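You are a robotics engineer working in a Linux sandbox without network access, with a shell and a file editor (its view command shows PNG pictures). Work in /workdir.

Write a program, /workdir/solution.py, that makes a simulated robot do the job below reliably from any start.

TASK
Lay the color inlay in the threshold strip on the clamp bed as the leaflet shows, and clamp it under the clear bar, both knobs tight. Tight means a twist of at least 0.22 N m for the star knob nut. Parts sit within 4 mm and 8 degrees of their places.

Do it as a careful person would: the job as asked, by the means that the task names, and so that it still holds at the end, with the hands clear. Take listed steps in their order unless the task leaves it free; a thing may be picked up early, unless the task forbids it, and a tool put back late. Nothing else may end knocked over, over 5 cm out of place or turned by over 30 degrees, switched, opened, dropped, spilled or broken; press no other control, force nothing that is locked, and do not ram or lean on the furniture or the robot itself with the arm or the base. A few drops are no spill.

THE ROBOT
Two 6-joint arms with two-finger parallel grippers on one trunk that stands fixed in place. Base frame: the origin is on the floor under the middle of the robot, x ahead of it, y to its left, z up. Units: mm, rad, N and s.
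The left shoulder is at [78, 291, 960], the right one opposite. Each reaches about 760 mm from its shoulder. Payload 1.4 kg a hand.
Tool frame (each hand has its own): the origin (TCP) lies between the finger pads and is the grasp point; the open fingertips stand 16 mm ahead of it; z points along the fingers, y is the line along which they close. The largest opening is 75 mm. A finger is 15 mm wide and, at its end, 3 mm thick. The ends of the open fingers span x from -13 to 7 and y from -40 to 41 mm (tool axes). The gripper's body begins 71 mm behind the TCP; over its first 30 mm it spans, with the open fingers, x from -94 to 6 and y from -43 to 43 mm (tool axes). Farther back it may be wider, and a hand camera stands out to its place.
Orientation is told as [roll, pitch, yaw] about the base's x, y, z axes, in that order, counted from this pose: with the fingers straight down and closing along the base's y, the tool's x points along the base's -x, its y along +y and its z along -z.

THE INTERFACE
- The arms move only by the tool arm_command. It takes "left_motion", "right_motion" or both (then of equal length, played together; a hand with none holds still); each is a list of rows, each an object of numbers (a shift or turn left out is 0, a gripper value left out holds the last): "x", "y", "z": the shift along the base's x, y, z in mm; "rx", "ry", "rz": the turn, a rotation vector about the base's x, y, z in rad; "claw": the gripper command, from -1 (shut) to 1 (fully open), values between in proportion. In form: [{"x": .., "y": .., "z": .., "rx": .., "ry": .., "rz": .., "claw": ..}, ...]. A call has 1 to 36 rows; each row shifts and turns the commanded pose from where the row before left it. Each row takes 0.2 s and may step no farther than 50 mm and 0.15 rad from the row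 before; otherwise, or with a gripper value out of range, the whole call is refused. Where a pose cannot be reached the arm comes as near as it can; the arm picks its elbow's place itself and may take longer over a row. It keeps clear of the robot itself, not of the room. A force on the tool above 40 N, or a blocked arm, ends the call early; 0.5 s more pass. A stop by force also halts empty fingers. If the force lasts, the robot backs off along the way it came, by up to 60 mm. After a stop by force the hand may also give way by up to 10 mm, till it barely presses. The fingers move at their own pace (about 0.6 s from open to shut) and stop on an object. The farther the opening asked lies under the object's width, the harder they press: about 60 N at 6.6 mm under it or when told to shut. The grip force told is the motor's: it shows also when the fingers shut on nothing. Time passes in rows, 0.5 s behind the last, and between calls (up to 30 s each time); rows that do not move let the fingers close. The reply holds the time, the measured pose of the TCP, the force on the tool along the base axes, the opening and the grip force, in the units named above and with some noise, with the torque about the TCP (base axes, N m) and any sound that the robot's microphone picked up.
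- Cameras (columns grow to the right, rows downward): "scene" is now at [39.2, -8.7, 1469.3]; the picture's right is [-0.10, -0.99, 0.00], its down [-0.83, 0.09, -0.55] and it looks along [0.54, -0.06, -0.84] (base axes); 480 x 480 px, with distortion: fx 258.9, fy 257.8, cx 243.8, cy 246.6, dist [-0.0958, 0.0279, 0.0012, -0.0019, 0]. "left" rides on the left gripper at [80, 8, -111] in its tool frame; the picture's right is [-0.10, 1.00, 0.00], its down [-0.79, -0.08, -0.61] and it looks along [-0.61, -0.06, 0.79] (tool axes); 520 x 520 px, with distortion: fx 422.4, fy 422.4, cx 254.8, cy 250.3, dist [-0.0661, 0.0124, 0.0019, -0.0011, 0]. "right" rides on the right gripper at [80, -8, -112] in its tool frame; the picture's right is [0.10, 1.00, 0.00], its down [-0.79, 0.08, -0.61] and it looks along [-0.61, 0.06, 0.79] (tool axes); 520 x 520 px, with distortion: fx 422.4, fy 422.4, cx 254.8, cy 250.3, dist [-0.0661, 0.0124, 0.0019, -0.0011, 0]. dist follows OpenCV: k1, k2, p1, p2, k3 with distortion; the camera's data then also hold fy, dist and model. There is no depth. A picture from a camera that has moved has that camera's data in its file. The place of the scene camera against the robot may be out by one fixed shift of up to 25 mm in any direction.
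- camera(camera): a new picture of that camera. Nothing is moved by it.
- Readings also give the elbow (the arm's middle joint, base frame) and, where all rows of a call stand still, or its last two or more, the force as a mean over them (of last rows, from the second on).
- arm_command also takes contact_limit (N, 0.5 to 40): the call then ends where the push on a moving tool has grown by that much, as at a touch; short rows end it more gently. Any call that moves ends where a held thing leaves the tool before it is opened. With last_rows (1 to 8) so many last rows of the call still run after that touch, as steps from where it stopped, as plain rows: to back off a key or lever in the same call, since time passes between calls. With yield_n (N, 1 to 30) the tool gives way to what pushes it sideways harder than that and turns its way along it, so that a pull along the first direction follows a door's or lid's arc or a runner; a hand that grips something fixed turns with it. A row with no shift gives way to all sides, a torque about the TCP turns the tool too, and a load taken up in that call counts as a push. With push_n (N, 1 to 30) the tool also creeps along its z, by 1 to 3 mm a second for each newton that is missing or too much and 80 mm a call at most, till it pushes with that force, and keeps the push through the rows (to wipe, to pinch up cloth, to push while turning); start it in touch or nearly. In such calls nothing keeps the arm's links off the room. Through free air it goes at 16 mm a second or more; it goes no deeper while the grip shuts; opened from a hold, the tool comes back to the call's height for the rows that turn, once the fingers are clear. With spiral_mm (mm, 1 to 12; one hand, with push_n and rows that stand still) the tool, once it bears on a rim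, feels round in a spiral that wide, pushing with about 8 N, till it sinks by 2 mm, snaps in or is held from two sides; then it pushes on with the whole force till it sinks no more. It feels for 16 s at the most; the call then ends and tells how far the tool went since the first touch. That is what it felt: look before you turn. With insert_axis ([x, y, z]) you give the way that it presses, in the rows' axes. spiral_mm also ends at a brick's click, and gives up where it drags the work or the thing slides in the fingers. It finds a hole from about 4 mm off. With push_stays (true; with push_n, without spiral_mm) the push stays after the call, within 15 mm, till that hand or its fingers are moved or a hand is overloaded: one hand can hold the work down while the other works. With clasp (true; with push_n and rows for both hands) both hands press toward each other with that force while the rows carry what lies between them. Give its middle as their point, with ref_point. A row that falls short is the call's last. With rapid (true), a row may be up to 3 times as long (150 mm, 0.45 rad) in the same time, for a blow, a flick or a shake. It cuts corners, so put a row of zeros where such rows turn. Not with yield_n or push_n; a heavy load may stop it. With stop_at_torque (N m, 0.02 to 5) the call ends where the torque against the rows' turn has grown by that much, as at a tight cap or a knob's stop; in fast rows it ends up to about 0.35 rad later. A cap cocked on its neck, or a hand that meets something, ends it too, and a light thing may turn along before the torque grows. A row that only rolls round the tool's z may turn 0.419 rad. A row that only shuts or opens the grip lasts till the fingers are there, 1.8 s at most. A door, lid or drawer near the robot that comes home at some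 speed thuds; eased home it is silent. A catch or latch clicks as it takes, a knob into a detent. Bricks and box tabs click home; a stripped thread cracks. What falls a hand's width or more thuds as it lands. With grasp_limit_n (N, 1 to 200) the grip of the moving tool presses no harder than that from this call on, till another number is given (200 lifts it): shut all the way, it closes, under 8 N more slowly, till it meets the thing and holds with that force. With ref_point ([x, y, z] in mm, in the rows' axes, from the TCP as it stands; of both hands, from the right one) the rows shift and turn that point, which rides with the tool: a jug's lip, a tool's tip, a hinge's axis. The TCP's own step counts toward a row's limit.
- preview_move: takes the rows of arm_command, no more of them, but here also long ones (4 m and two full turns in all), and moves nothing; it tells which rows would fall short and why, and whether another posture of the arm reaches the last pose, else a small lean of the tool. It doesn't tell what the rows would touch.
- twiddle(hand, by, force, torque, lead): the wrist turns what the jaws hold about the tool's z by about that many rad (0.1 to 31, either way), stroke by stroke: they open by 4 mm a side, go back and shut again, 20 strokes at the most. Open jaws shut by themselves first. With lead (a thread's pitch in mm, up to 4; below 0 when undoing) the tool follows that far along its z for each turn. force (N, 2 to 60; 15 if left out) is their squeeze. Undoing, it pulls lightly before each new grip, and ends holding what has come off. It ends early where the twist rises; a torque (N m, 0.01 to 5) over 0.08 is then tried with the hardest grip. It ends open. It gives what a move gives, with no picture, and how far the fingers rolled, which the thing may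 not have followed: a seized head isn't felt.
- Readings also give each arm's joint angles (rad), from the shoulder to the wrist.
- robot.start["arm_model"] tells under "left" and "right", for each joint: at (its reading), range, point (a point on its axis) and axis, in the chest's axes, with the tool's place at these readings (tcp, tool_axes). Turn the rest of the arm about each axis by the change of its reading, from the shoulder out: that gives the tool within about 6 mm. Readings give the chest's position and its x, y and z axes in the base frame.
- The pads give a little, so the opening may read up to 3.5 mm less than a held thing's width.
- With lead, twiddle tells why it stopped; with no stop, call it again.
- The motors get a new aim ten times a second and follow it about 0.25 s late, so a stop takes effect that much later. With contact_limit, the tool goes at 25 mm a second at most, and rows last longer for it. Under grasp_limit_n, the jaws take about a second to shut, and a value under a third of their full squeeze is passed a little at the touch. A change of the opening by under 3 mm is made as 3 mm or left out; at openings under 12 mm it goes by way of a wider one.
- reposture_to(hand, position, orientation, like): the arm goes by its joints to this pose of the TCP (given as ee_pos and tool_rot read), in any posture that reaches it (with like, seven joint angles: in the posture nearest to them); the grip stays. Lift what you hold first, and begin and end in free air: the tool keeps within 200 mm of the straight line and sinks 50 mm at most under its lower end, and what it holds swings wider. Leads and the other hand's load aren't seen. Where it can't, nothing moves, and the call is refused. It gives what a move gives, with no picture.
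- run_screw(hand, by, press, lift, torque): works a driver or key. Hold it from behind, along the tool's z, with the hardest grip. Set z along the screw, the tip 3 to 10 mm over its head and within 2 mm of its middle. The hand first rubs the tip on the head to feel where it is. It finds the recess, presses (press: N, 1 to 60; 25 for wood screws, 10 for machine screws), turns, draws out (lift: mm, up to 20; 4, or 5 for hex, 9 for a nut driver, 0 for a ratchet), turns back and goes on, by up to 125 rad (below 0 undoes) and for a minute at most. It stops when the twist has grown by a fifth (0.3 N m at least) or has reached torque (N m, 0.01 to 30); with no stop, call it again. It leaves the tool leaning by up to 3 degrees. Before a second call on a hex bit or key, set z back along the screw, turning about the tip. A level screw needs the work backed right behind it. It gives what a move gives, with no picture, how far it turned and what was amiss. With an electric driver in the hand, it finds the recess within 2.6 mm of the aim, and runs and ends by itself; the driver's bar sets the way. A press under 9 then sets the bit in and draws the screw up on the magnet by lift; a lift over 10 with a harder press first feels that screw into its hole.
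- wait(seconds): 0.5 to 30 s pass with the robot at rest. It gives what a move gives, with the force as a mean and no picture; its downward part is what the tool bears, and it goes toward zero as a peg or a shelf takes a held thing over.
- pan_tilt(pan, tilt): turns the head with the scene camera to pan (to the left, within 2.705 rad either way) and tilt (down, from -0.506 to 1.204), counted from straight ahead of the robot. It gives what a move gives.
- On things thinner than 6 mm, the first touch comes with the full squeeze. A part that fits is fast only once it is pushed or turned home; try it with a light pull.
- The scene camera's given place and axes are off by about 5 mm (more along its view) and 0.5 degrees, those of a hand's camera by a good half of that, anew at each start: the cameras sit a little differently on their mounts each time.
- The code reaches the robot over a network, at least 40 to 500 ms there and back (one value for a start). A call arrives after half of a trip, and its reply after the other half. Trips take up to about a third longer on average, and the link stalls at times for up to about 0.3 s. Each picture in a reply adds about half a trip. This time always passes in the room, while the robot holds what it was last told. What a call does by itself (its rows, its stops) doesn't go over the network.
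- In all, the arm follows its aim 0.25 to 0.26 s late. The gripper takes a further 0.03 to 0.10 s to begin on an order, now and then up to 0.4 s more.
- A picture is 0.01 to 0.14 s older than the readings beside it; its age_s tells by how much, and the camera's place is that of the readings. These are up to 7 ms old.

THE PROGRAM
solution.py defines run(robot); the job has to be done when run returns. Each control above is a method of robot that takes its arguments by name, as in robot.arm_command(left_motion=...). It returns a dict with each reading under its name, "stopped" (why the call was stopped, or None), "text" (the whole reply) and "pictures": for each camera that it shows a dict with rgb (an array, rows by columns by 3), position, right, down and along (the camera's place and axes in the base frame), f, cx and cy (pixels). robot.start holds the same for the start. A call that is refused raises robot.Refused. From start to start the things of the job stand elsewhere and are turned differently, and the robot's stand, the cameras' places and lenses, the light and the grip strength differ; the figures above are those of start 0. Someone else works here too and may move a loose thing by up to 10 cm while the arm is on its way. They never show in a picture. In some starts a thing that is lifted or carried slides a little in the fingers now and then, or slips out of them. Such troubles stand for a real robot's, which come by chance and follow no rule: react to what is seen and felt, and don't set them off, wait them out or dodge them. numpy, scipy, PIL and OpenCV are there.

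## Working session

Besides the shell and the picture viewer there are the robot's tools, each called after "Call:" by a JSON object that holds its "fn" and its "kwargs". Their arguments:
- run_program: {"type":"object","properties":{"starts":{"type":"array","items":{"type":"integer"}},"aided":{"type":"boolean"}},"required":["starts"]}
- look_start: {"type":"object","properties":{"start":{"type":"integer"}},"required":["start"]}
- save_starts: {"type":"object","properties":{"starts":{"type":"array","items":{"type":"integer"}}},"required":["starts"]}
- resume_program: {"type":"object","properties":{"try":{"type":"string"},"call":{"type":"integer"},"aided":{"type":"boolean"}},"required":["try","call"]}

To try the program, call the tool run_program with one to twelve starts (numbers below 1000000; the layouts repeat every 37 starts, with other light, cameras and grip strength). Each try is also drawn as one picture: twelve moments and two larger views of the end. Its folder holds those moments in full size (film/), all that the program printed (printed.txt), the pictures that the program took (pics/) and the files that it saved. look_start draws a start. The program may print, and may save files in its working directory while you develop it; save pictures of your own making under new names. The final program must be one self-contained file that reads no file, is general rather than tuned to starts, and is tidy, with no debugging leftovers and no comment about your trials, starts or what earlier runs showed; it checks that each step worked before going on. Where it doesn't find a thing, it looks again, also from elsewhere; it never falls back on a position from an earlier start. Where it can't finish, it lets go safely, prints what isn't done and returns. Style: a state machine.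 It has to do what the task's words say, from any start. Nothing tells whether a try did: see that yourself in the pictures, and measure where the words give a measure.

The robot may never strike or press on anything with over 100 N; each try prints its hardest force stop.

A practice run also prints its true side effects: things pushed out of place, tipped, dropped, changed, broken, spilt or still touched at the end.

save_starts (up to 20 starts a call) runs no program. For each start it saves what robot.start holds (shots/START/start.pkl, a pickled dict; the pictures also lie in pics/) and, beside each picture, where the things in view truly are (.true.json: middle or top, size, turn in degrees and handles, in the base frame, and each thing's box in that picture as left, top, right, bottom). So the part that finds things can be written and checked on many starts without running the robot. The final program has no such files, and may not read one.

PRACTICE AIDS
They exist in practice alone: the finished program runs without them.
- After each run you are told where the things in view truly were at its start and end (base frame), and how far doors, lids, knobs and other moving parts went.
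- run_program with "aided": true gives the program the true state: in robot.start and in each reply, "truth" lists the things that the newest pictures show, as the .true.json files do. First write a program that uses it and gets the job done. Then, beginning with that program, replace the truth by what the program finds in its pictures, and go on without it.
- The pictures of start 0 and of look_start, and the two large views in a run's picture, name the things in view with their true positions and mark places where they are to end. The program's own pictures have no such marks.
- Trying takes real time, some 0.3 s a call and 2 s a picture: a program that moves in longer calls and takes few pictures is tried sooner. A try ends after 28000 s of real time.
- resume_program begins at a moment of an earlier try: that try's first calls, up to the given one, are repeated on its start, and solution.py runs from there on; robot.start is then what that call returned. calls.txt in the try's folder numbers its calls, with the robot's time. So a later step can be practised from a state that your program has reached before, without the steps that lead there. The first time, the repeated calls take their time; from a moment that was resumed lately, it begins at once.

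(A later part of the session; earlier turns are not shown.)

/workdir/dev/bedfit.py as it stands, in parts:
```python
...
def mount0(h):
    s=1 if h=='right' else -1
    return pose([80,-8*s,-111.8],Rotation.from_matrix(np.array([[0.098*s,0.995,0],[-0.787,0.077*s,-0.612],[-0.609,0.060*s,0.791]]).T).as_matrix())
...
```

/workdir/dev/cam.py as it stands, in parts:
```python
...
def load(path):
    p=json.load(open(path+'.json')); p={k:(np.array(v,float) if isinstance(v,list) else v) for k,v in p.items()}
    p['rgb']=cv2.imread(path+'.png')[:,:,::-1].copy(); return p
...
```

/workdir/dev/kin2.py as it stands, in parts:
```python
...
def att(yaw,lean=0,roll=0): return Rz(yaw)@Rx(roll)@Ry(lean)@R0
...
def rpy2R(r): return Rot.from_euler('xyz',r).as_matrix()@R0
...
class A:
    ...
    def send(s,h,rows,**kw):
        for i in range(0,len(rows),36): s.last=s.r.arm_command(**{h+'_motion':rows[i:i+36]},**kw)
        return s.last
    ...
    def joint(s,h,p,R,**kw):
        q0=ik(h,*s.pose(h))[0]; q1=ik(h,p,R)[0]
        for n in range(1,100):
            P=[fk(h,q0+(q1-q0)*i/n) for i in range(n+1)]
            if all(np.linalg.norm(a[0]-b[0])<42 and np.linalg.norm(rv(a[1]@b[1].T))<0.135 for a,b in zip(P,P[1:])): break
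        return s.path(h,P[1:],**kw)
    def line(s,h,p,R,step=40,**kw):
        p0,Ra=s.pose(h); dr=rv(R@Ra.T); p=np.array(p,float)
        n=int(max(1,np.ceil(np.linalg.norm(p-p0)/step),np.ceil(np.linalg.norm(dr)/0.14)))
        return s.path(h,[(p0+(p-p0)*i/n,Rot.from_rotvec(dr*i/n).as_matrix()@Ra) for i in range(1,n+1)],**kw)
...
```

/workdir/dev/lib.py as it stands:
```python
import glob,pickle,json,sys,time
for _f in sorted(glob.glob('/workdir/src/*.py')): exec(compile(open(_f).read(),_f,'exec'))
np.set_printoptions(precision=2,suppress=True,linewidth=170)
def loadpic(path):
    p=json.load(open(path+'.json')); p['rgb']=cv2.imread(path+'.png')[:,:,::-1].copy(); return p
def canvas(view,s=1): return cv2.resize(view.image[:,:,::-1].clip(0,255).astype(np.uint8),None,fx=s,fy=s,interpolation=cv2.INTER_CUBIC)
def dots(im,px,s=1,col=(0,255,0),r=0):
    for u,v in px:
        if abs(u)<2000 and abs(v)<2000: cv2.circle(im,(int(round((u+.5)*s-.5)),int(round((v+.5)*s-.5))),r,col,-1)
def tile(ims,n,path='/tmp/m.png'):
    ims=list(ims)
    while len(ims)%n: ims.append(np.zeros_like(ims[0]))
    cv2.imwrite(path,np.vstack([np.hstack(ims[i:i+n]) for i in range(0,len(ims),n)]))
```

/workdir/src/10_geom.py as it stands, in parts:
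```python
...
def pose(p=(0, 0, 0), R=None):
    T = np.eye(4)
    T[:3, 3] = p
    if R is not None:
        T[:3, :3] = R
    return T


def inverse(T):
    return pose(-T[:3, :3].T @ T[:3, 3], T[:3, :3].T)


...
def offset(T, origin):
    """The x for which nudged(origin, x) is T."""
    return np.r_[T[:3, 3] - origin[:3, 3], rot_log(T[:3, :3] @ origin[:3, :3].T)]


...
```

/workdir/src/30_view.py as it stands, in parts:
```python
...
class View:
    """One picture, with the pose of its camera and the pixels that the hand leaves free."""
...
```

View /tmp/m.png

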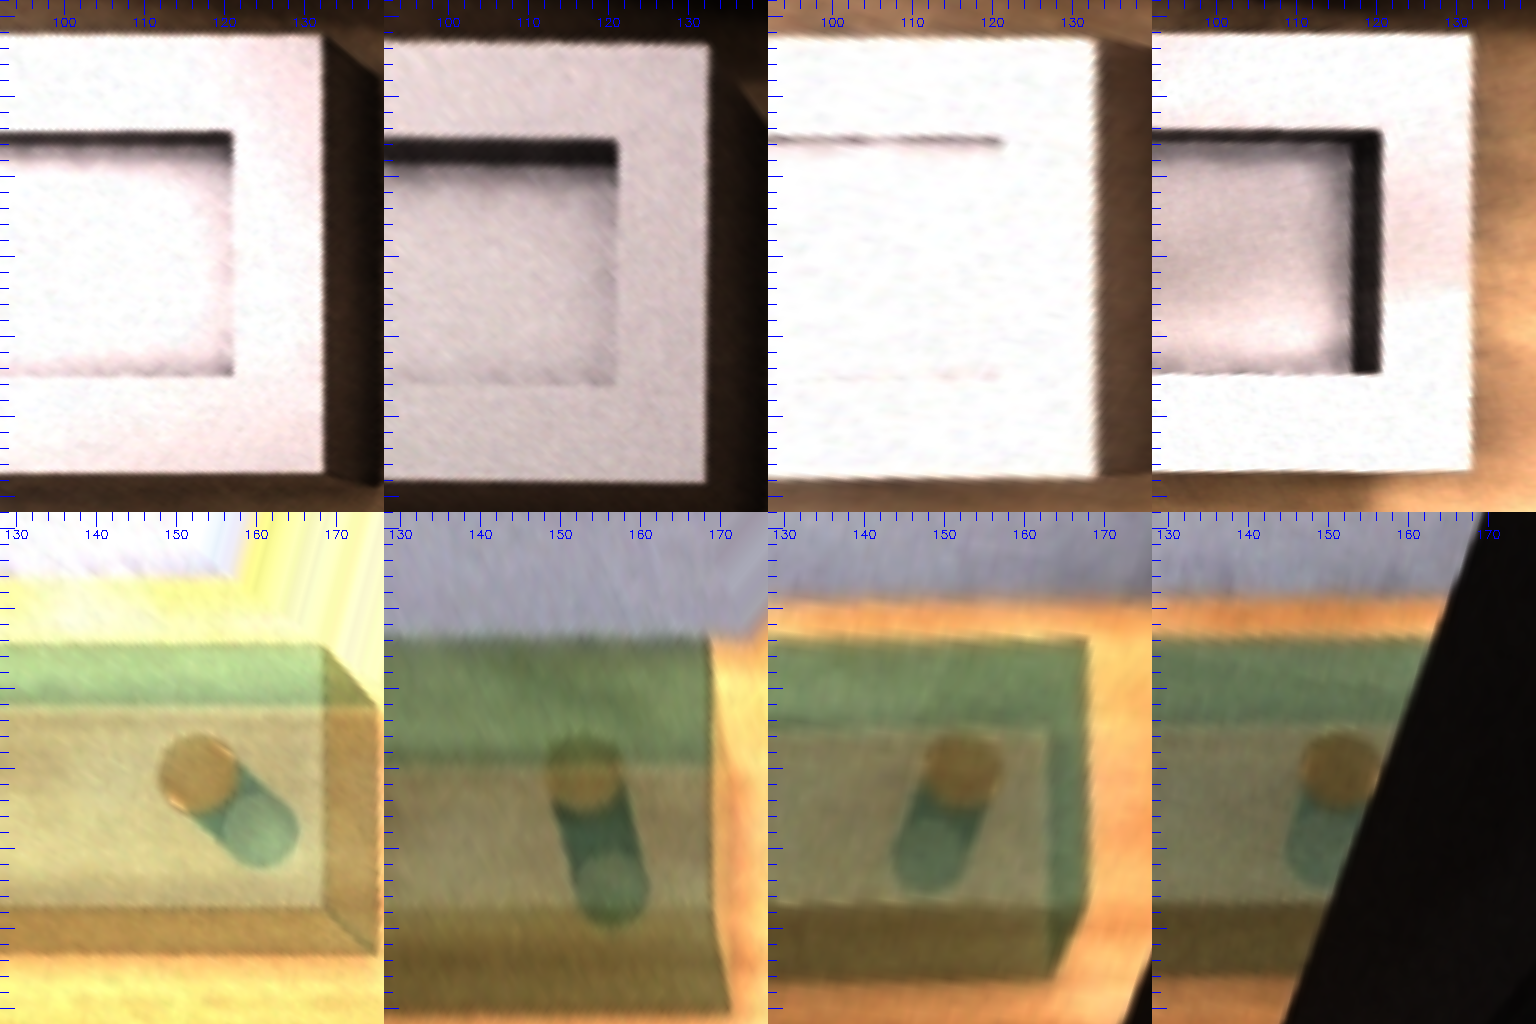

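```bash
cd /workdir
cat > /tmp/t.py <<'EOF'
__name__='x'
exec(open('/workdir/dev/bedfit.py').read())
for s in(3,4):
    L=pickle.load(open(f'/workdir/runs/006_start{s}/log.pkl','rb'))
    for h in('right','left'):
        X=[]
        for l in L:
            if l['h']==h:
                T=pose(l['rd'][h+'_ee_pos'],kin2.rpy2R(l['rd'][h+'_tool_rot'])); X.append(offset(inverse(T)@View(l['pic']).told,mount0(h)))
        X=np.array(X)*[1,1,1,1e3,1e3,1e3]; print(s,h,np.median(X,0),X.std(0),abs(X-np.median(X,0)).max(0))
print(L[3]['rd'].keys())
EOF
python3 /tmp/t.py
```

```text
3 right [ 0.49  0.51  0.19 -0.68  0.43  0.24] [0.41 0.41 0.34 1.22 1.42 0.79] [1.03 1.17 0.75 2.75 3.3  2.02]
3 left [ 0.03 -0.09 -0.39 -0.55  0.55 -0.91] [0.29 0.19 0.25 1.17 1.31 0.66] [0.68 0.57 0.62 2.08 3.56 1.36]
4 right [-0.21  0.74  0.47 -1.31 -0.33 -0.05] [0.6  0.51 0.39 1.17 1.25 1.07] [1.26 1.23 1.46 3.03 2.85 3.65]
4 left [-0.13 -0.13 -0.61 -1.14  0.29 -0.73] [0.39 0.28 0.21 1.08 1.46 0.95] [0.9  0.7  0.73 2.2  3.23 2.63]
dict_keys(['stopped', 't', 'left_ee_pos', 'left_tool_rot', 'left_wrist_force', 'left_moment', 'left_grip_width', 'left_finger_force', 'left_joint angles', 'left_elbow', 'right_ee_pos', 'right_tool_rot', 'right_wrist_force', 'right_moment', 'right_grip_width', 'right_finger_force', 'right_joint angles', 'right_elbow', "right joints allow a turn about the tool's z of", 'chest position', 'chest axes', 'head pan, tilt', 'truth'])
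```

```bash
cd /workdir; cat dev/kin2.py > solution.py; cat >> solution.py <<'EOF'
def run(robot):
    a=A(robot); rs=np.random.RandomState(1); f=open('dbg.txt','w'); h='right'
    np.set_printoptions(precision=1,suppress=True,linewidth=200)
    def P(*x): print(*x,file=f)
    def st(tag,ref): P(tag,a.pose(h)[0]-ref,'F',a.last[h+'_wrist_force'],a.last['stopped'],a.last['t'])
    R=att(-1.57,0.2); base=np.array([480,-130,860.])
    a.joint(h,base,R,claw=-1)
    for k in range(3):
        a.line(h,base+rs.uniform(-15,15,3),R); ref=a.pose(h)[0]; o=[]
        for j in range(4): a.last=robot.wait(seconds=0.5); o.append(a.pose(h)[0]-ref)
        P('drift',*o)
    for step in (8,3,1):
        E=[];E0=[]
        for k in range(6):
            t=base+rs.uniform(-4,4,3)
            a.line(h,t+[0,0,12],R); a.line(h,t+[0,0,12],R); E0.append(a.pose(h)[0]-t-[0,0,12])
            a.line(h,t,R,step=step); E.append(a.pose(h)[0]-t)
        P('descent',step,*E); P('   before',*E0)
    for gain in (1,0.5):
      for k in range(3):
        t=base+rs.uniform(-4,4,3); o=[]
        for j in range(7):
            p=a.pose(h)[0]; d=(t-p)*(gain if j else 1); n=4
            a.send(h,[dict(zip('xyz',map(float,d/n)))]*n); o.append(a.pose(h)[0]-t)
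        P('slowcorr',gain,*o)
    # contact with the board
    base=np.array([440,-260,800.]); R=att(0,0); a.joint(h,base+[0,0,60],R); a.line(h,base,R); a.line(h,base,R)
    for k in range(16):
        a.send(h,[{'z':-1.5}]*2); st('down',base)
    a.send(h,[{'x':0}]*3); st('zero',base)
    a.last=robot.wait(seconds=2); st('wait',base)
    for k in range(4): a.send(h,[{'z':1.5}]*2); st('up',base)
    a.line(h,base,R); st('back',base)
    for depth in (42,50):
        a.line(h,base+[0,0,-depth],R,step=3); st('deep',base); a.send(h,[{'x':0}]*3); st('zero',base); a.line(h,base,R); st('back',base)
    for lim in (3,6,10):
        a.line(h,base+[0,0,-50],R,step=3,contact_limit=lim); st('cl%d'%lim,base); a.line(h,base,R)
    a.line(h,base+[0,0,-25],R); a.send(h,[{'x':0}]*5,push_n=6); st('push',base); P(a.last['text'][-300:]); a.send(h,[{'x':0}]*3); st('zero',base)
    a.line(h,base+[0,0,50],R)
    f.close()
EOF
```

```text
(no output)
```

Call:
{"fn": "run_program", "kwargs": {"starts": [3], "aided": true}}

```text
start 3: the program ran to its end; ended at 224 s after 154 calls; force stops 0; side effects: none; picture: runs/007_start3/film.png
truly, at the start (base frame, mm): grooved threshold strip middle [412.0, 17.0, 758.0], turned -84.0 degrees; blue inlay piece middle [410.0, 364.0, 758.0], turned 11.0 degrees; blue inlay piece middle [355.0, -270.0, 758.0], turned 155.0 degrees; brown inlay piece middle [663.0, -234.0, 754.0], turned 70.0 degrees; brown inlay piece middle [521.0, -328.0, 758.0], turned 164.0 degrees; green inlay piece middle [603.0, -234.0, 758.0], turned -179.0 degrees; green inlay piece middle [518.0, 287.0, 758.0], turned -10.0 degrees; pink inlay piece middle [360.0, 221.0, 758.0], turned -121.0 degrees; pink inlay piece middle [593.0,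 329.0, 758.0], turned -125.0 degrees; black inlay piece middle [483.0, 369.0, 758.0], turned -24.0 degrees; black inlay piece middle [453.0, -382.0, 758.0], turned 48.0 degrees; clear pressure bar middle [617.0, -20.0, 758.0], turned -90.0 degrees; star knob nut middle [447.0, 211.0, 763.0], turned 169.0 degrees; star knob nut middle [587.0, -305.0, 763.0], turned -172.0 degrees
truly, at the end (base frame, mm): grooved threshold strip middle [412.0, 17.0, 758.0], turned -84.0 degrees; blue inlay piece middle [410.0, 364.0, 758.0], turned 11.0 degrees; blue inlay piece middle [355.0, -270.0, 758.0], turned 155.0 degrees; brown inlay piece middle [663.0, -234.0, 754.0], turned 70.0 degrees; brown inlay piece middle [521.0, -328.0, 758.0], turned 164.0 degrees; green inlay piece middle [603.0, -234.0, 758.0], turned -179.0 degrees; green inlay piece middle [518.0, 287.0, 758.0], turned -10.0 degrees; pink inlay piece middle [360.0, 221.0, 758.0], turned -121.0 degrees; pink inlay piece middle [593.0, 329.0, 758.0], turned -125.0 degrees; black inlay piece middle [483.0, 369.0, 758.0], turned -24.0 degrees; black inlay piece middle [453.0, -382.0, 758.0], turned 48.0 degrees; clear pressure bar middle [617.0, -20.0, 758.0], turned -90.0 degrees; star knob nut middle [447.0, 211.0, 763.0], turned 169.0 degrees; star knob nut middle [587.0, -305.0, 763.0], turned -172.0 degrees; inlay clamp bed middle [517.0, -20.0, 782.0], turned -90.0 degrees; inlay parts board middle [497.0, -20.0, 746.0], turned -90.0 degrees
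```

```bash
cd /workdir; cat runs/007*/dbg.txt
```

```text
drift [-1.1  0.9 -0.9] [-1.1  0.9 -0.9] [-1.2  0.9 -1. ] [-1.2  0.9 -1. ]
drift [ 0.6 -0.4  1.3] [ 0.5 -0.4  1.3] [ 0.5 -0.5  1.3] [ 0.5 -0.5  1.4]
drift [-0.1 -0.1 -0.4] [-0.2  0.  -0.4] [-0.2  0.  -0.4] [-0.2  0.  -0.3]
descent 8 [-1.3 -1.   0.2] [-0.   1.3  5.2] [-0.3 -0.2  2.1] [ 1.2 -0.6  6.6] [ 1.2 -0.7  2.1] [-0.7  0.6  3.7]
   before [1.4 1.7 2.4] [ 0.5 -0.7 -0.6] [ 0.2 -0.3  0.4] [-0.9  1.2 -0.3] [-1.   0.5 -0.5] [-0.6  0.  -1.2]
descent 3 [ 0.1 -1.4  5.6] [ 0.1 -0.8  1.4] [-0.7  0.1  1.4] [0.2 0.7 2.7] [1.3 0.8 6.4] [ 1.6 -0.3  5. ]
   before [0.3 0.3 1.2] [ 0.1 -0.5  0.2] [1.4 0.5 0.4] [0.6 0.8 0.2] [1.2 0.6 2. ] [-0. -0. -2.]
descent 1 [ 0.3 -0.1  5. ] [ 0.3 -1.   3.6] [0.4 0.7 1. ] [-1.9  0.8  3.7] [1.  1.  5.4] [2.2 0.6 7.3]
   before [0.4 0.7 0.4] [-0.6  1.5 -2.2] [ 0.5 -0.8  0.4] [1.1 0.4 2. ] [-0.7 -0.2 -1.4] [-0.7  0.2 -2.2]
slowcorr 1 [0.1 0.2 0.6] [ 0.4 -0.1  0.5] [-0.5 -0.3 -1.2] [-0.3 -0.7 -1.3] [-0.4  0.  -1.2] [0.7 0.1 0.3] [0.7 0.  0.4]
slowcorr 1 [-1.1 -1.8 -1.2] [0.2 0.3 1. ] [0.7 0.6 0.6] [0.8 0.3 0.5] [-0.8 -0.1 -1.2] [-1.   0.1 -1.2] [-0.4 -0.2 -0.1]
slowcorr 1 [ 1.7 -0.2  3.9] [ 0.3 -0.1 -0.5] [ 0.3 -0.1 -0.5] [-1.  -0.3 -1.9] [-0.5  0.4 -0.7] [-0.4  0.4 -0.5] [-0.1 -0.2 -0.5]
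slowcorr 0.5 [ 0.8  0.6 -2.8] [ 0.7  0.1 -0.6] [ 0.7  0.3 -0.8] [-0.4  0.1  0.5] [-0.5  0.1  0.5] [-0.4 -0.1  0.5] [-0.   0.2  1. ]
slowcorr 0.5 [-0.2 -0.5  1.4] [-0.  -0.2  1.4] [0.2 0.1 1.2] [0.6 0.3 0.9] [ 0.5 -0.4 -0.5] [ 0.3  0.1 -0.5] [ 0.4  0.1 -0.5]
slowcorr 0.5 [-1.9  1.7 -0.7] [-0.4  1.   0.8] [-0.2  0.6  1. ] [-0.2  0.5  1. ] [ 0.3 -0.4  0.4] [ 0.3 -0.4  0.4] [-0.1 -0.1 -0.3]
down [ 1.  -0.4 -1. ] F [0.5, -0.2, 0.0] None 166.2
down [ 0.2 -1.1 -4.9] F [1.1, -0.5, 1.3] None 167.4
down [ 0.8 -0.5 -8.5] F [0.3, 0.0, 0.1] None 168.6
down [  0.6  -0.3 -10.4] F [0.1, -0.6, 0.6] None 169.8
down [  0.1  -0.7 -13.3] F [-0.3, 0.3, 0.5] None 170.9
down [  0.4  -1.  -15.8] F [-0.5, -0.1, 0.7] None 172.1
down [  0.7  -0.9 -19.4] F [1.6, -0.7, 0.5] None 173.3
down [  0.8  -0.9 -23.5] F [-0.4, -0.4, 0.9] None 174.5
down [  0.3  -0.9 -26.2] F [0.5, -0.8, 0.2] None 175.6
down [ -1.5  -1.  -29.9] F [-0.2, -0.4, 0.1] None 176.8
down [  0.1  -1.6 -32.2] F [2.9, 2.1, 0.8] None 178.0
down [  0.   -1.1 -32.4] F [-0.1, -0.2, 2.5] None 179.2
down [ -0.1  -0.7 -32.8] F [-0.1, -0.2, 4.4] None 180.3
down [ -0.1  -0.7 -33. ] F [-2.8, 0.5, 4.4] None 181.5
down [ -0.1  -1.  -33.3] F [-3.5, 0.3, 5.7] None 182.7
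down [ -0.1  -1.  -33.3] F [-2.7, 0.5, 7.7] None 183.9
zero [ -0.1  -1.  -33.2] F [-2.8, 0.0, 7.7] None 185.3
wait [ -0.1  -1.  -33.2] F [-2.3, 0.3, 7.6] None 188.0
up [ -0.1  -0.9 -33. ] F [-2.2, 0.4, 5.0] None 189.2
up [ -0.1  -1.  -32.9] F [-0.2, 0.0, 5.1] None 190.4
up [ -0.1  -0.7 -32.7] F [-0.4, -0.3, 2.6] None 191.6
up [ -0.1  -0.8 -32.5] F [0.2, -0.2, 1.2] None 192.7
back [ -2.7  -1.3 -10.6] F [0.2, 0.0, -2.6] None 193.7
deep [  1.9  -0.6 -32.3] F [1.5, 0.2, 3.7] None 196.7
zero [  1.8  -0.6 -32.4] F [1.5, -0.3, 3.4] None 198.1
back [-3.6 -1.5 -8.3] F [1.9, 0.7, -0.5] None 199.0
deep [  4.    1.4 -32.9] F [3.5, 0.8, 6.9] None 202.6
zero [  3.8   1.4 -33. ] F [-0.5, 0.1, 6.6] None 204.0
back [ -2.    0.4 -19.2] F [1.7, -0.5, -1.8] None 205.0
cl3 [  0.8   0.1 -26.6] F [1.3, -0.6, 0.3] stopped in row 7 (right hand): the force on the tool changed by as much as was asked; the commanded pose now lies on the row's line, as far along as the tool got 207.1
cl6 [  0.4   0.5 -32.3] F [1.0, 0.5, 1.6] stopped in row 17 (right hand): the force on the tool changed by as much as was asked; the commanded pose now lies on the row's line, as far along as the tool got 212.3
cl10 [  3.1   0.1 -33. ] F [1.0, 0.2, 6.3] None 217.0
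push [  4.   -0.5 -32.3] F [-0.2, -0.4, 2.9] None 220.8
.9
right_joint angles: [0.093, 0.819, 0.0, 1.545, 0.77, 1.571, 0.093]
right_elbow: [271.9, -279.9, 1139.9]
right joints allow a turn about the tool's z of: [1.92, -2.269]
chest position: [0.2, -0.1, 960.0]
chest axes: [[1.0, 0.0, 0.0], [0.0, 1.0, 0.0], [0.0, 0.0, 1.0]]
head pan, tilt: [0.009, 0.974]
zero [  3.9  -0.2 -32.3] F [-0.5, 0.2, 1.6] None 222.1
```

```bash
cd /workdir && ls -la . src dev && cat src/00_head.py src/10_geom.py src/30_view.py
```

```text
.:
total 44
drwxr-xr-x  8 agent agent 4096 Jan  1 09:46 .
drwxr-xr-x 22 root  root  4096 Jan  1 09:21 ..
drwxr-xr-x  2 agent agent 4096 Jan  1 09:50 dev
drwxr-xr-x  2 agent agent 4096 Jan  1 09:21 pics
drwxr-xr-x 11 agent agent 4096 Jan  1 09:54 runs
drwxr-xr-x 22 agent agent 4096 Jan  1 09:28 shots
-rw-r--r--  1 agent agent 5219 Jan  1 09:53 solution.py
drwxr-xr-x  2 agent agent 4096 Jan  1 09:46 src
drwxr-xr-x  3 agent agent 4096 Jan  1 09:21 start0

dev:
total 44
drwxr-xr-x 2 agent agent 4096 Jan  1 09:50 .
drwxr-xr-x 8 agent agent 4096 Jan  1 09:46 ..
-rw-r--r-- 1 agent agent 2292 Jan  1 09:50 armfit.py
-rw-r--r-- 1 agent agent 1372 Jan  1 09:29 base.py
-rw-r--r-- 1 agent agent 3848 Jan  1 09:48 bedfit.py
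-rw-r--r-- 1 agent agent  983 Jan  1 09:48 bedgeo.py
-rw-r--r-- 1 agent agent 1344 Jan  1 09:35 cam.py
-rw-r--r-- 1 agent agent 2919 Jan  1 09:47 fingerfit.py
-rw-r--r-- 1 agent agent 1172 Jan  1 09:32 kin.py
-rw-r--r-- 1 agent agent 3150 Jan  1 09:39 kin2.py
-rw-r--r-- 1 agent agent  804 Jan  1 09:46 lib.py

src:
total 28
drwxr-xr-x 2 agent agent 4096 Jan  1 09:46 .
drwxr-xr-x 8 agent agent 4096 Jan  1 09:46 ..
-rw-r--r-- 1 agent agent  271 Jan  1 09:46 00_head.py
-rw-r--r-- 1 agent agent 4141 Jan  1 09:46 10_geom.py
-rw-r--r-- 1 agent agent 5579 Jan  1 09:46 30_view.py
"""Lays the colour inlay in the threshold strip and clamps it under the clear bar."""

import itertools
import math

import cv2
import numpy as np
from scipy.optimize import least_squares
from scipy.spatial import ConvexHull
from scipy.spatial.transform import Rotation

# ----------------------------------------------------------------- geometry

UP = np.array([0.0, 0.0, 1.0])
FINGERS_DOWN = np.diag([-1.0, 1.0, -1.0])


def rot_x(a):
    c, s = math.cos(a), math.sin(a)
    return np.array([[1, 0, 0], [0, c, -s], [0, s, c]])


def rot_y(a):
    c, s = math.cos(a), math.sin(a)
    return np.array([[c, 0, s], [0, 1, 0], [-s, 0, c]])


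def rot_z(a):
    c, s = math.cos(a), math.sin(a)
    return np.array([[c, -s, 0], [s, c, 0], [0, 0, 1]])


def rot_exp(v):
    return cv2.Rodrigues(np.array(v, float))[0]


def rot_log(R):
    w = np.array([R[2, 1] - R[1, 2], R[0, 2] - R[2, 0], R[1, 0] - R[0, 1]]) / 2
    s, c = np.linalg.norm(w), (np.trace(R) - 1) / 2
    if c < -0.95:
        return Rotation.from_matrix(R).as_rotvec()
    return w * (math.atan2(s, c) / s) if s > 1e-9 else w


def unit(v):
    v = np.asarray(v, float)
    return v / (np.linalg.norm(v, axis=-1, keepdims=True) + 1e-12)


def wrap(a, period=2 * math.pi):
    return (a + period / 2) % period - period / 2


def pose(p=(0, 0, 0), R=None):
    T = np.eye(4)
    T[:3, 3] = p
    if R is not None:
        T[:3, :3] = R
    return T


def inverse(T):
    return pose(-T[:3, :3].T @ T[:3, 3], T[:3, :3].T)


def apply(T, points):
    return np.asarray(points, float) @ T[:3, :3].T + T[:3, 3]


def shifted(T, d):
    return pose(T[:3, 3] + d, T[:3, :3])


def nudged(T, x):
    """T shifted by x[:3] and turned by x[3:] about its own origin, in the parent's axes."""
    return pose(T[:3, 3] + x[:3], rot_exp(x[3:]) @ T[:3, :3])


def offset(T, origin):
    """The x for which nudged(origin, x) is T."""
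    return np.r_[T[:3, 3] - origin[:3, 3], rot_log(T[:3, :3] @ origin[:3, :3].T)]


def distance(A, B):
    x = offset(A, B)
    return np.linalg.norm(x[:3]), np.linalg.norm(x[3:])


def heading(T):
    return math.atan2(T[1, 0], T[0, 0])


def tilt(T):
    return math.acos(np.clip(T[2, 2], -1, 1))


def attitude(yaw, lean=0.0, roll=0.0):
    """Hand turned by yaw, leaning about its closing axis, which roll takes out of level."""
    return rot_z(yaw) @ rot_x(roll) @ rot_y(lean) @ FINGERS_DOWN


class Solid:
    """A convex body with points sampled along its edges."""

    def __init__(self, corners, spacing=2.0, fillet=0.0):
        hull = ConvexHull(corners)
        self.corners = hull.points[hull.vertices]
        self.fillet = fillet
        planes = []
        for e in hull.equations:
            if not any(e[:3] @ p[:3] > 0.99999 for p in planes):
                planes.append(e)
        self.planes = np.array(planes)
        on = abs(self.corners @ self.planes[:, :3].T + self.planes[:, 3]) < 0.02
        rows = []
        for i, j in itertools.combinations(range(len(self.corners)), 2):
            faces = np.nonzero(on[i] & on[j])[0]
            if len(faces) == 2:
                a, d = self.corners[i], self.corners[j] - self.corners[i]
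                count = max(1, int(np.linalg.norm(d) / spacing))
                normals = self.planes[faces, :3].ravel()
                rows += [np.r_[a + d * k / (count + 1), unit(d), normals] for k in range(1, count + 1)]
        self.points, self.tangents, self.face_a, self.face_b = np.split(np.array(rows), 4, axis=1)

    def hides(self, eye, points, margin=0.0):
        """Whether the sight lines from eye to the points pass through the body (its own frame)."""
        grown = self.planes[:, 3] - self.fillet - margin
        start = self.planes[:, :3] @ eye + grown
        rate = (points - eye) @ self.planes[:, :3].T
        t = -start / np.where(abs(rate) < 1e-9, 1e-9, rate)
        enter = np.where(rate < 0, t, 0).max(axis=1)
        leave = np.where(rate >= 0, t, 1).min(axis=1)
        return enter < leave


def prism(outline, low, high):
    return [(x, y, z) for x, y in outline for z in (low, high)]


def box(length, width, low, high):
    return prism([(i * length / 2, j * width / 2) for i in (-1, 1) for j in (-1, 1)], low, high)


def lathe(profile, centre=(0, 0), sides=16):
    turns = np.arange(sides) * 2 * math.pi / sides
    return [(centre[0] + r * math.cos(a), centre[1] + r * math.sin(a), z) for r, z in profile for a in turns]


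# ----------------------------------------------------------------- pictures


class View:
    """One picture, with the pose of its camera and the pixels that the hand leaves free."""

    def __init__(self, picture, T=None):
        self.image = picture["rgb"].astype(np.float32)
        self.size = self.image.shape[1::-1]
        self.focal = np.array([picture["f"], picture.get("fy", picture["f"])], float)
        self.centre = np.array([picture["cx"], picture["cy"]], float)
        self.dist = np.array(picture.get("dist", np.zeros(5)), float)
        u, _, vt = np.linalg.svd(np.array([picture["right"], picture["down"], picture["along"]], float).T)
        self.told = pose(picture["position"], u @ vt)
        self.T = self.told if T is None else T
        self.free = np.ones(self.image.shape[:2], np.uint8)

    def pixels(self, local):
        """Pixels of points in the camera's frame; those out of sight land far outside."""
        depth = np.maximum(local[..., 2], 1e-3)
        x, y = np.clip(local[..., 0] / depth, -1.6, 1.6), np.clip(local[..., 1] / depth, -1.6, 1.6)
        k1, k2, p1, p2, k3 = self.dist
        r2 = x * x + y * y
        k = 1 + r2 * (k1 + r2 * (k2 + r2 * k3))
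        bent = [x * k + 2 * p1 * x * y + p2 * (r2 + 2 * x * x), y * k + p1 * (r2 + 2 * y * y) + 2 * p2 * x * y]
        return np.stack(bent, axis=-1) * self.focal + self.centre

    def project(self, points):
        return self.pixels(apply(inverse(self.T), points))

    def rays(self, pixels):
        """Sight lines in the camera's frame, scaled to a depth of one."""
        K = np.array([[self.focal[0], 0, self.centre[0]], [0, self.focal[1], self.centre[1]], [0, 0, 1]])
        flat = cv2.undistortPoints(np.array(pixels, float).reshape(-1, 1, 2), K, self.dist).reshape(-1, 2)
        return np.c_[flat, np.ones(len(flat))]

    def on_level(self, pixels, z):
        d = self.rays(pixels) @ self.T[:3, :3].T
        return self.T[:3, 3] + d * ((z - self.T[2, 3]) / np.minimum(d[:, 2], -1e-3))[:, None]

    def is_free(self, pixels, border=4):
        u, v = np.moveaxis(np.rint(pixels).astype(int), -1, 0)
        inside = (u >= border) & (v >= border) & (u < self.size[0] - border) & (v < self.size[1] - border)
        return inside & (self.free[v * inside, u * inside] > 0)

    def sample(self, pixels, image=None):
        grid = np.asarray(pixels, np.float32)
        image = self.image if image is None else image
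        return cv2.remap(image, grid[..., 0], grid[..., 1], cv2.INTER_LINEAR, borderMode=cv2.BORDER_REPLICATE)


def edge_points(solid, eye, creases=False):
    """The outline of a solid as seen from eye: points, tangents, outward directions, crease flags."""
    sight = unit(solid.points - eye)
    a, b = -(solid.face_a * sight).sum(1), -(solid.face_b * sight).sum(1)
    crease = np.minimum(a, b) > 0.15
    keep = ((a > 0) != (b > 0)) | (crease & creases)
    out = unit(np.cross(solid.tangents, sight))
    out *= np.where((out * (solid.face_a + solid.face_b)).sum(1) < 0, -1, 1)[:, None]
    points = solid.points + solid.fillet * out
    return points[keep], solid.tangents[keep], out[keep], crease[keep]


def find_edges(view, T, points, tangents, out, reach, likeness=None, gap=2.5):
    """Searches across each model edge point for the picture's edge.

    Returns the points that were in sight, the lines found (in the camera's frame, scaled so that
    line . point / depth is a distance in pixels) and the strength of each edge.
    """
    M = inverse(view.T) @ T
    at = view.pixels(apply(M, points))
    along = unit(view.pixels(apply(M, points + 0.2 * tangents)) - at)
    across = along[:, ::-1] * [1, -1]
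    across *= np.where((across * (view.pixels(apply(M, points + 0.2 * out)) - at)).sum(1) < 0, -1, 1)[:, None]
    seen = view.is_free(at) & (apply(M, points)[:, 2] > 20)
    if not seen.any():
        return np.zeros((0, 3)), np.zeros((0, 3)), np.zeros(0)
    points, at, along, across = points[seen], at[seen], along[seen], across[seen]
    pad = int(2 * gap)
    steps = np.arange(-int(2 * reach) - pad, int(2 * reach) + pad + 1) / 2
    grid = at[:, None] + steps[:, None] * across[:, None]
    profile = sum(view.sample(grid + k * along[:, None]) for k in (-1.5, -0.5, 0.5, 1.5)) / 4
    n = len(steps)
    slope = np.linalg.norm(profile[:, pad + 2:n - pad + 2] - profile[:, pad - 2:n - pad - 2], axis=2)
    score = np.minimum(slope, 40 + 0.15 * slope) * view.is_free(grid[:, pad:-pad], 2)
    if likeness is not None:
        score = score * likeness(profile[:, :-2 * pad], profile[:, 2 * pad:])
    score[:, 1:-1] *= (slope[:, 1:-1] >= slope[:, :-2]) & (slope[:, 1:-1] >= slope[:, 2:])
    steps = steps[pad:-pad]
    best = 1 + np.argmax((score * np.exp(-0.5 * (steps / reach) ** 2))[:, 1:-1], axis=1)
    rows = np.arange(len(best))
    before, peak, after = (slope[rows, best + k] for k in (-1, 0, 1))
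    fine = np.clip(0.25 * (before - after) / np.minimum(before - 2 * peak + after, -1e-6), -0.25, 0.25)
    found = at + (steps[best] + fine)[:, None] * across
    lines = np.cross(view.rays(found), view.rays(found + along))
    lines *= view.focal[0] / np.linalg.norm(lines[:, :2], axis=1, keepdims=True)
    return points, lines, score[rows, best]


def edge_errors(M, points, lines):
    """Pixel distances of model points from their lines, and the derivatives by nudged(M, x)."""
    arm = points @ M[:3, :3].T
    local = arm + M[:3, 3]
    errors = (lines * local).sum(1) / local[:, 2]
    slope = (lines - errors[:, None] * UP) / local[:, 2:]
    return errors, np.c_[slope, np.cross(arm, slope)]
```

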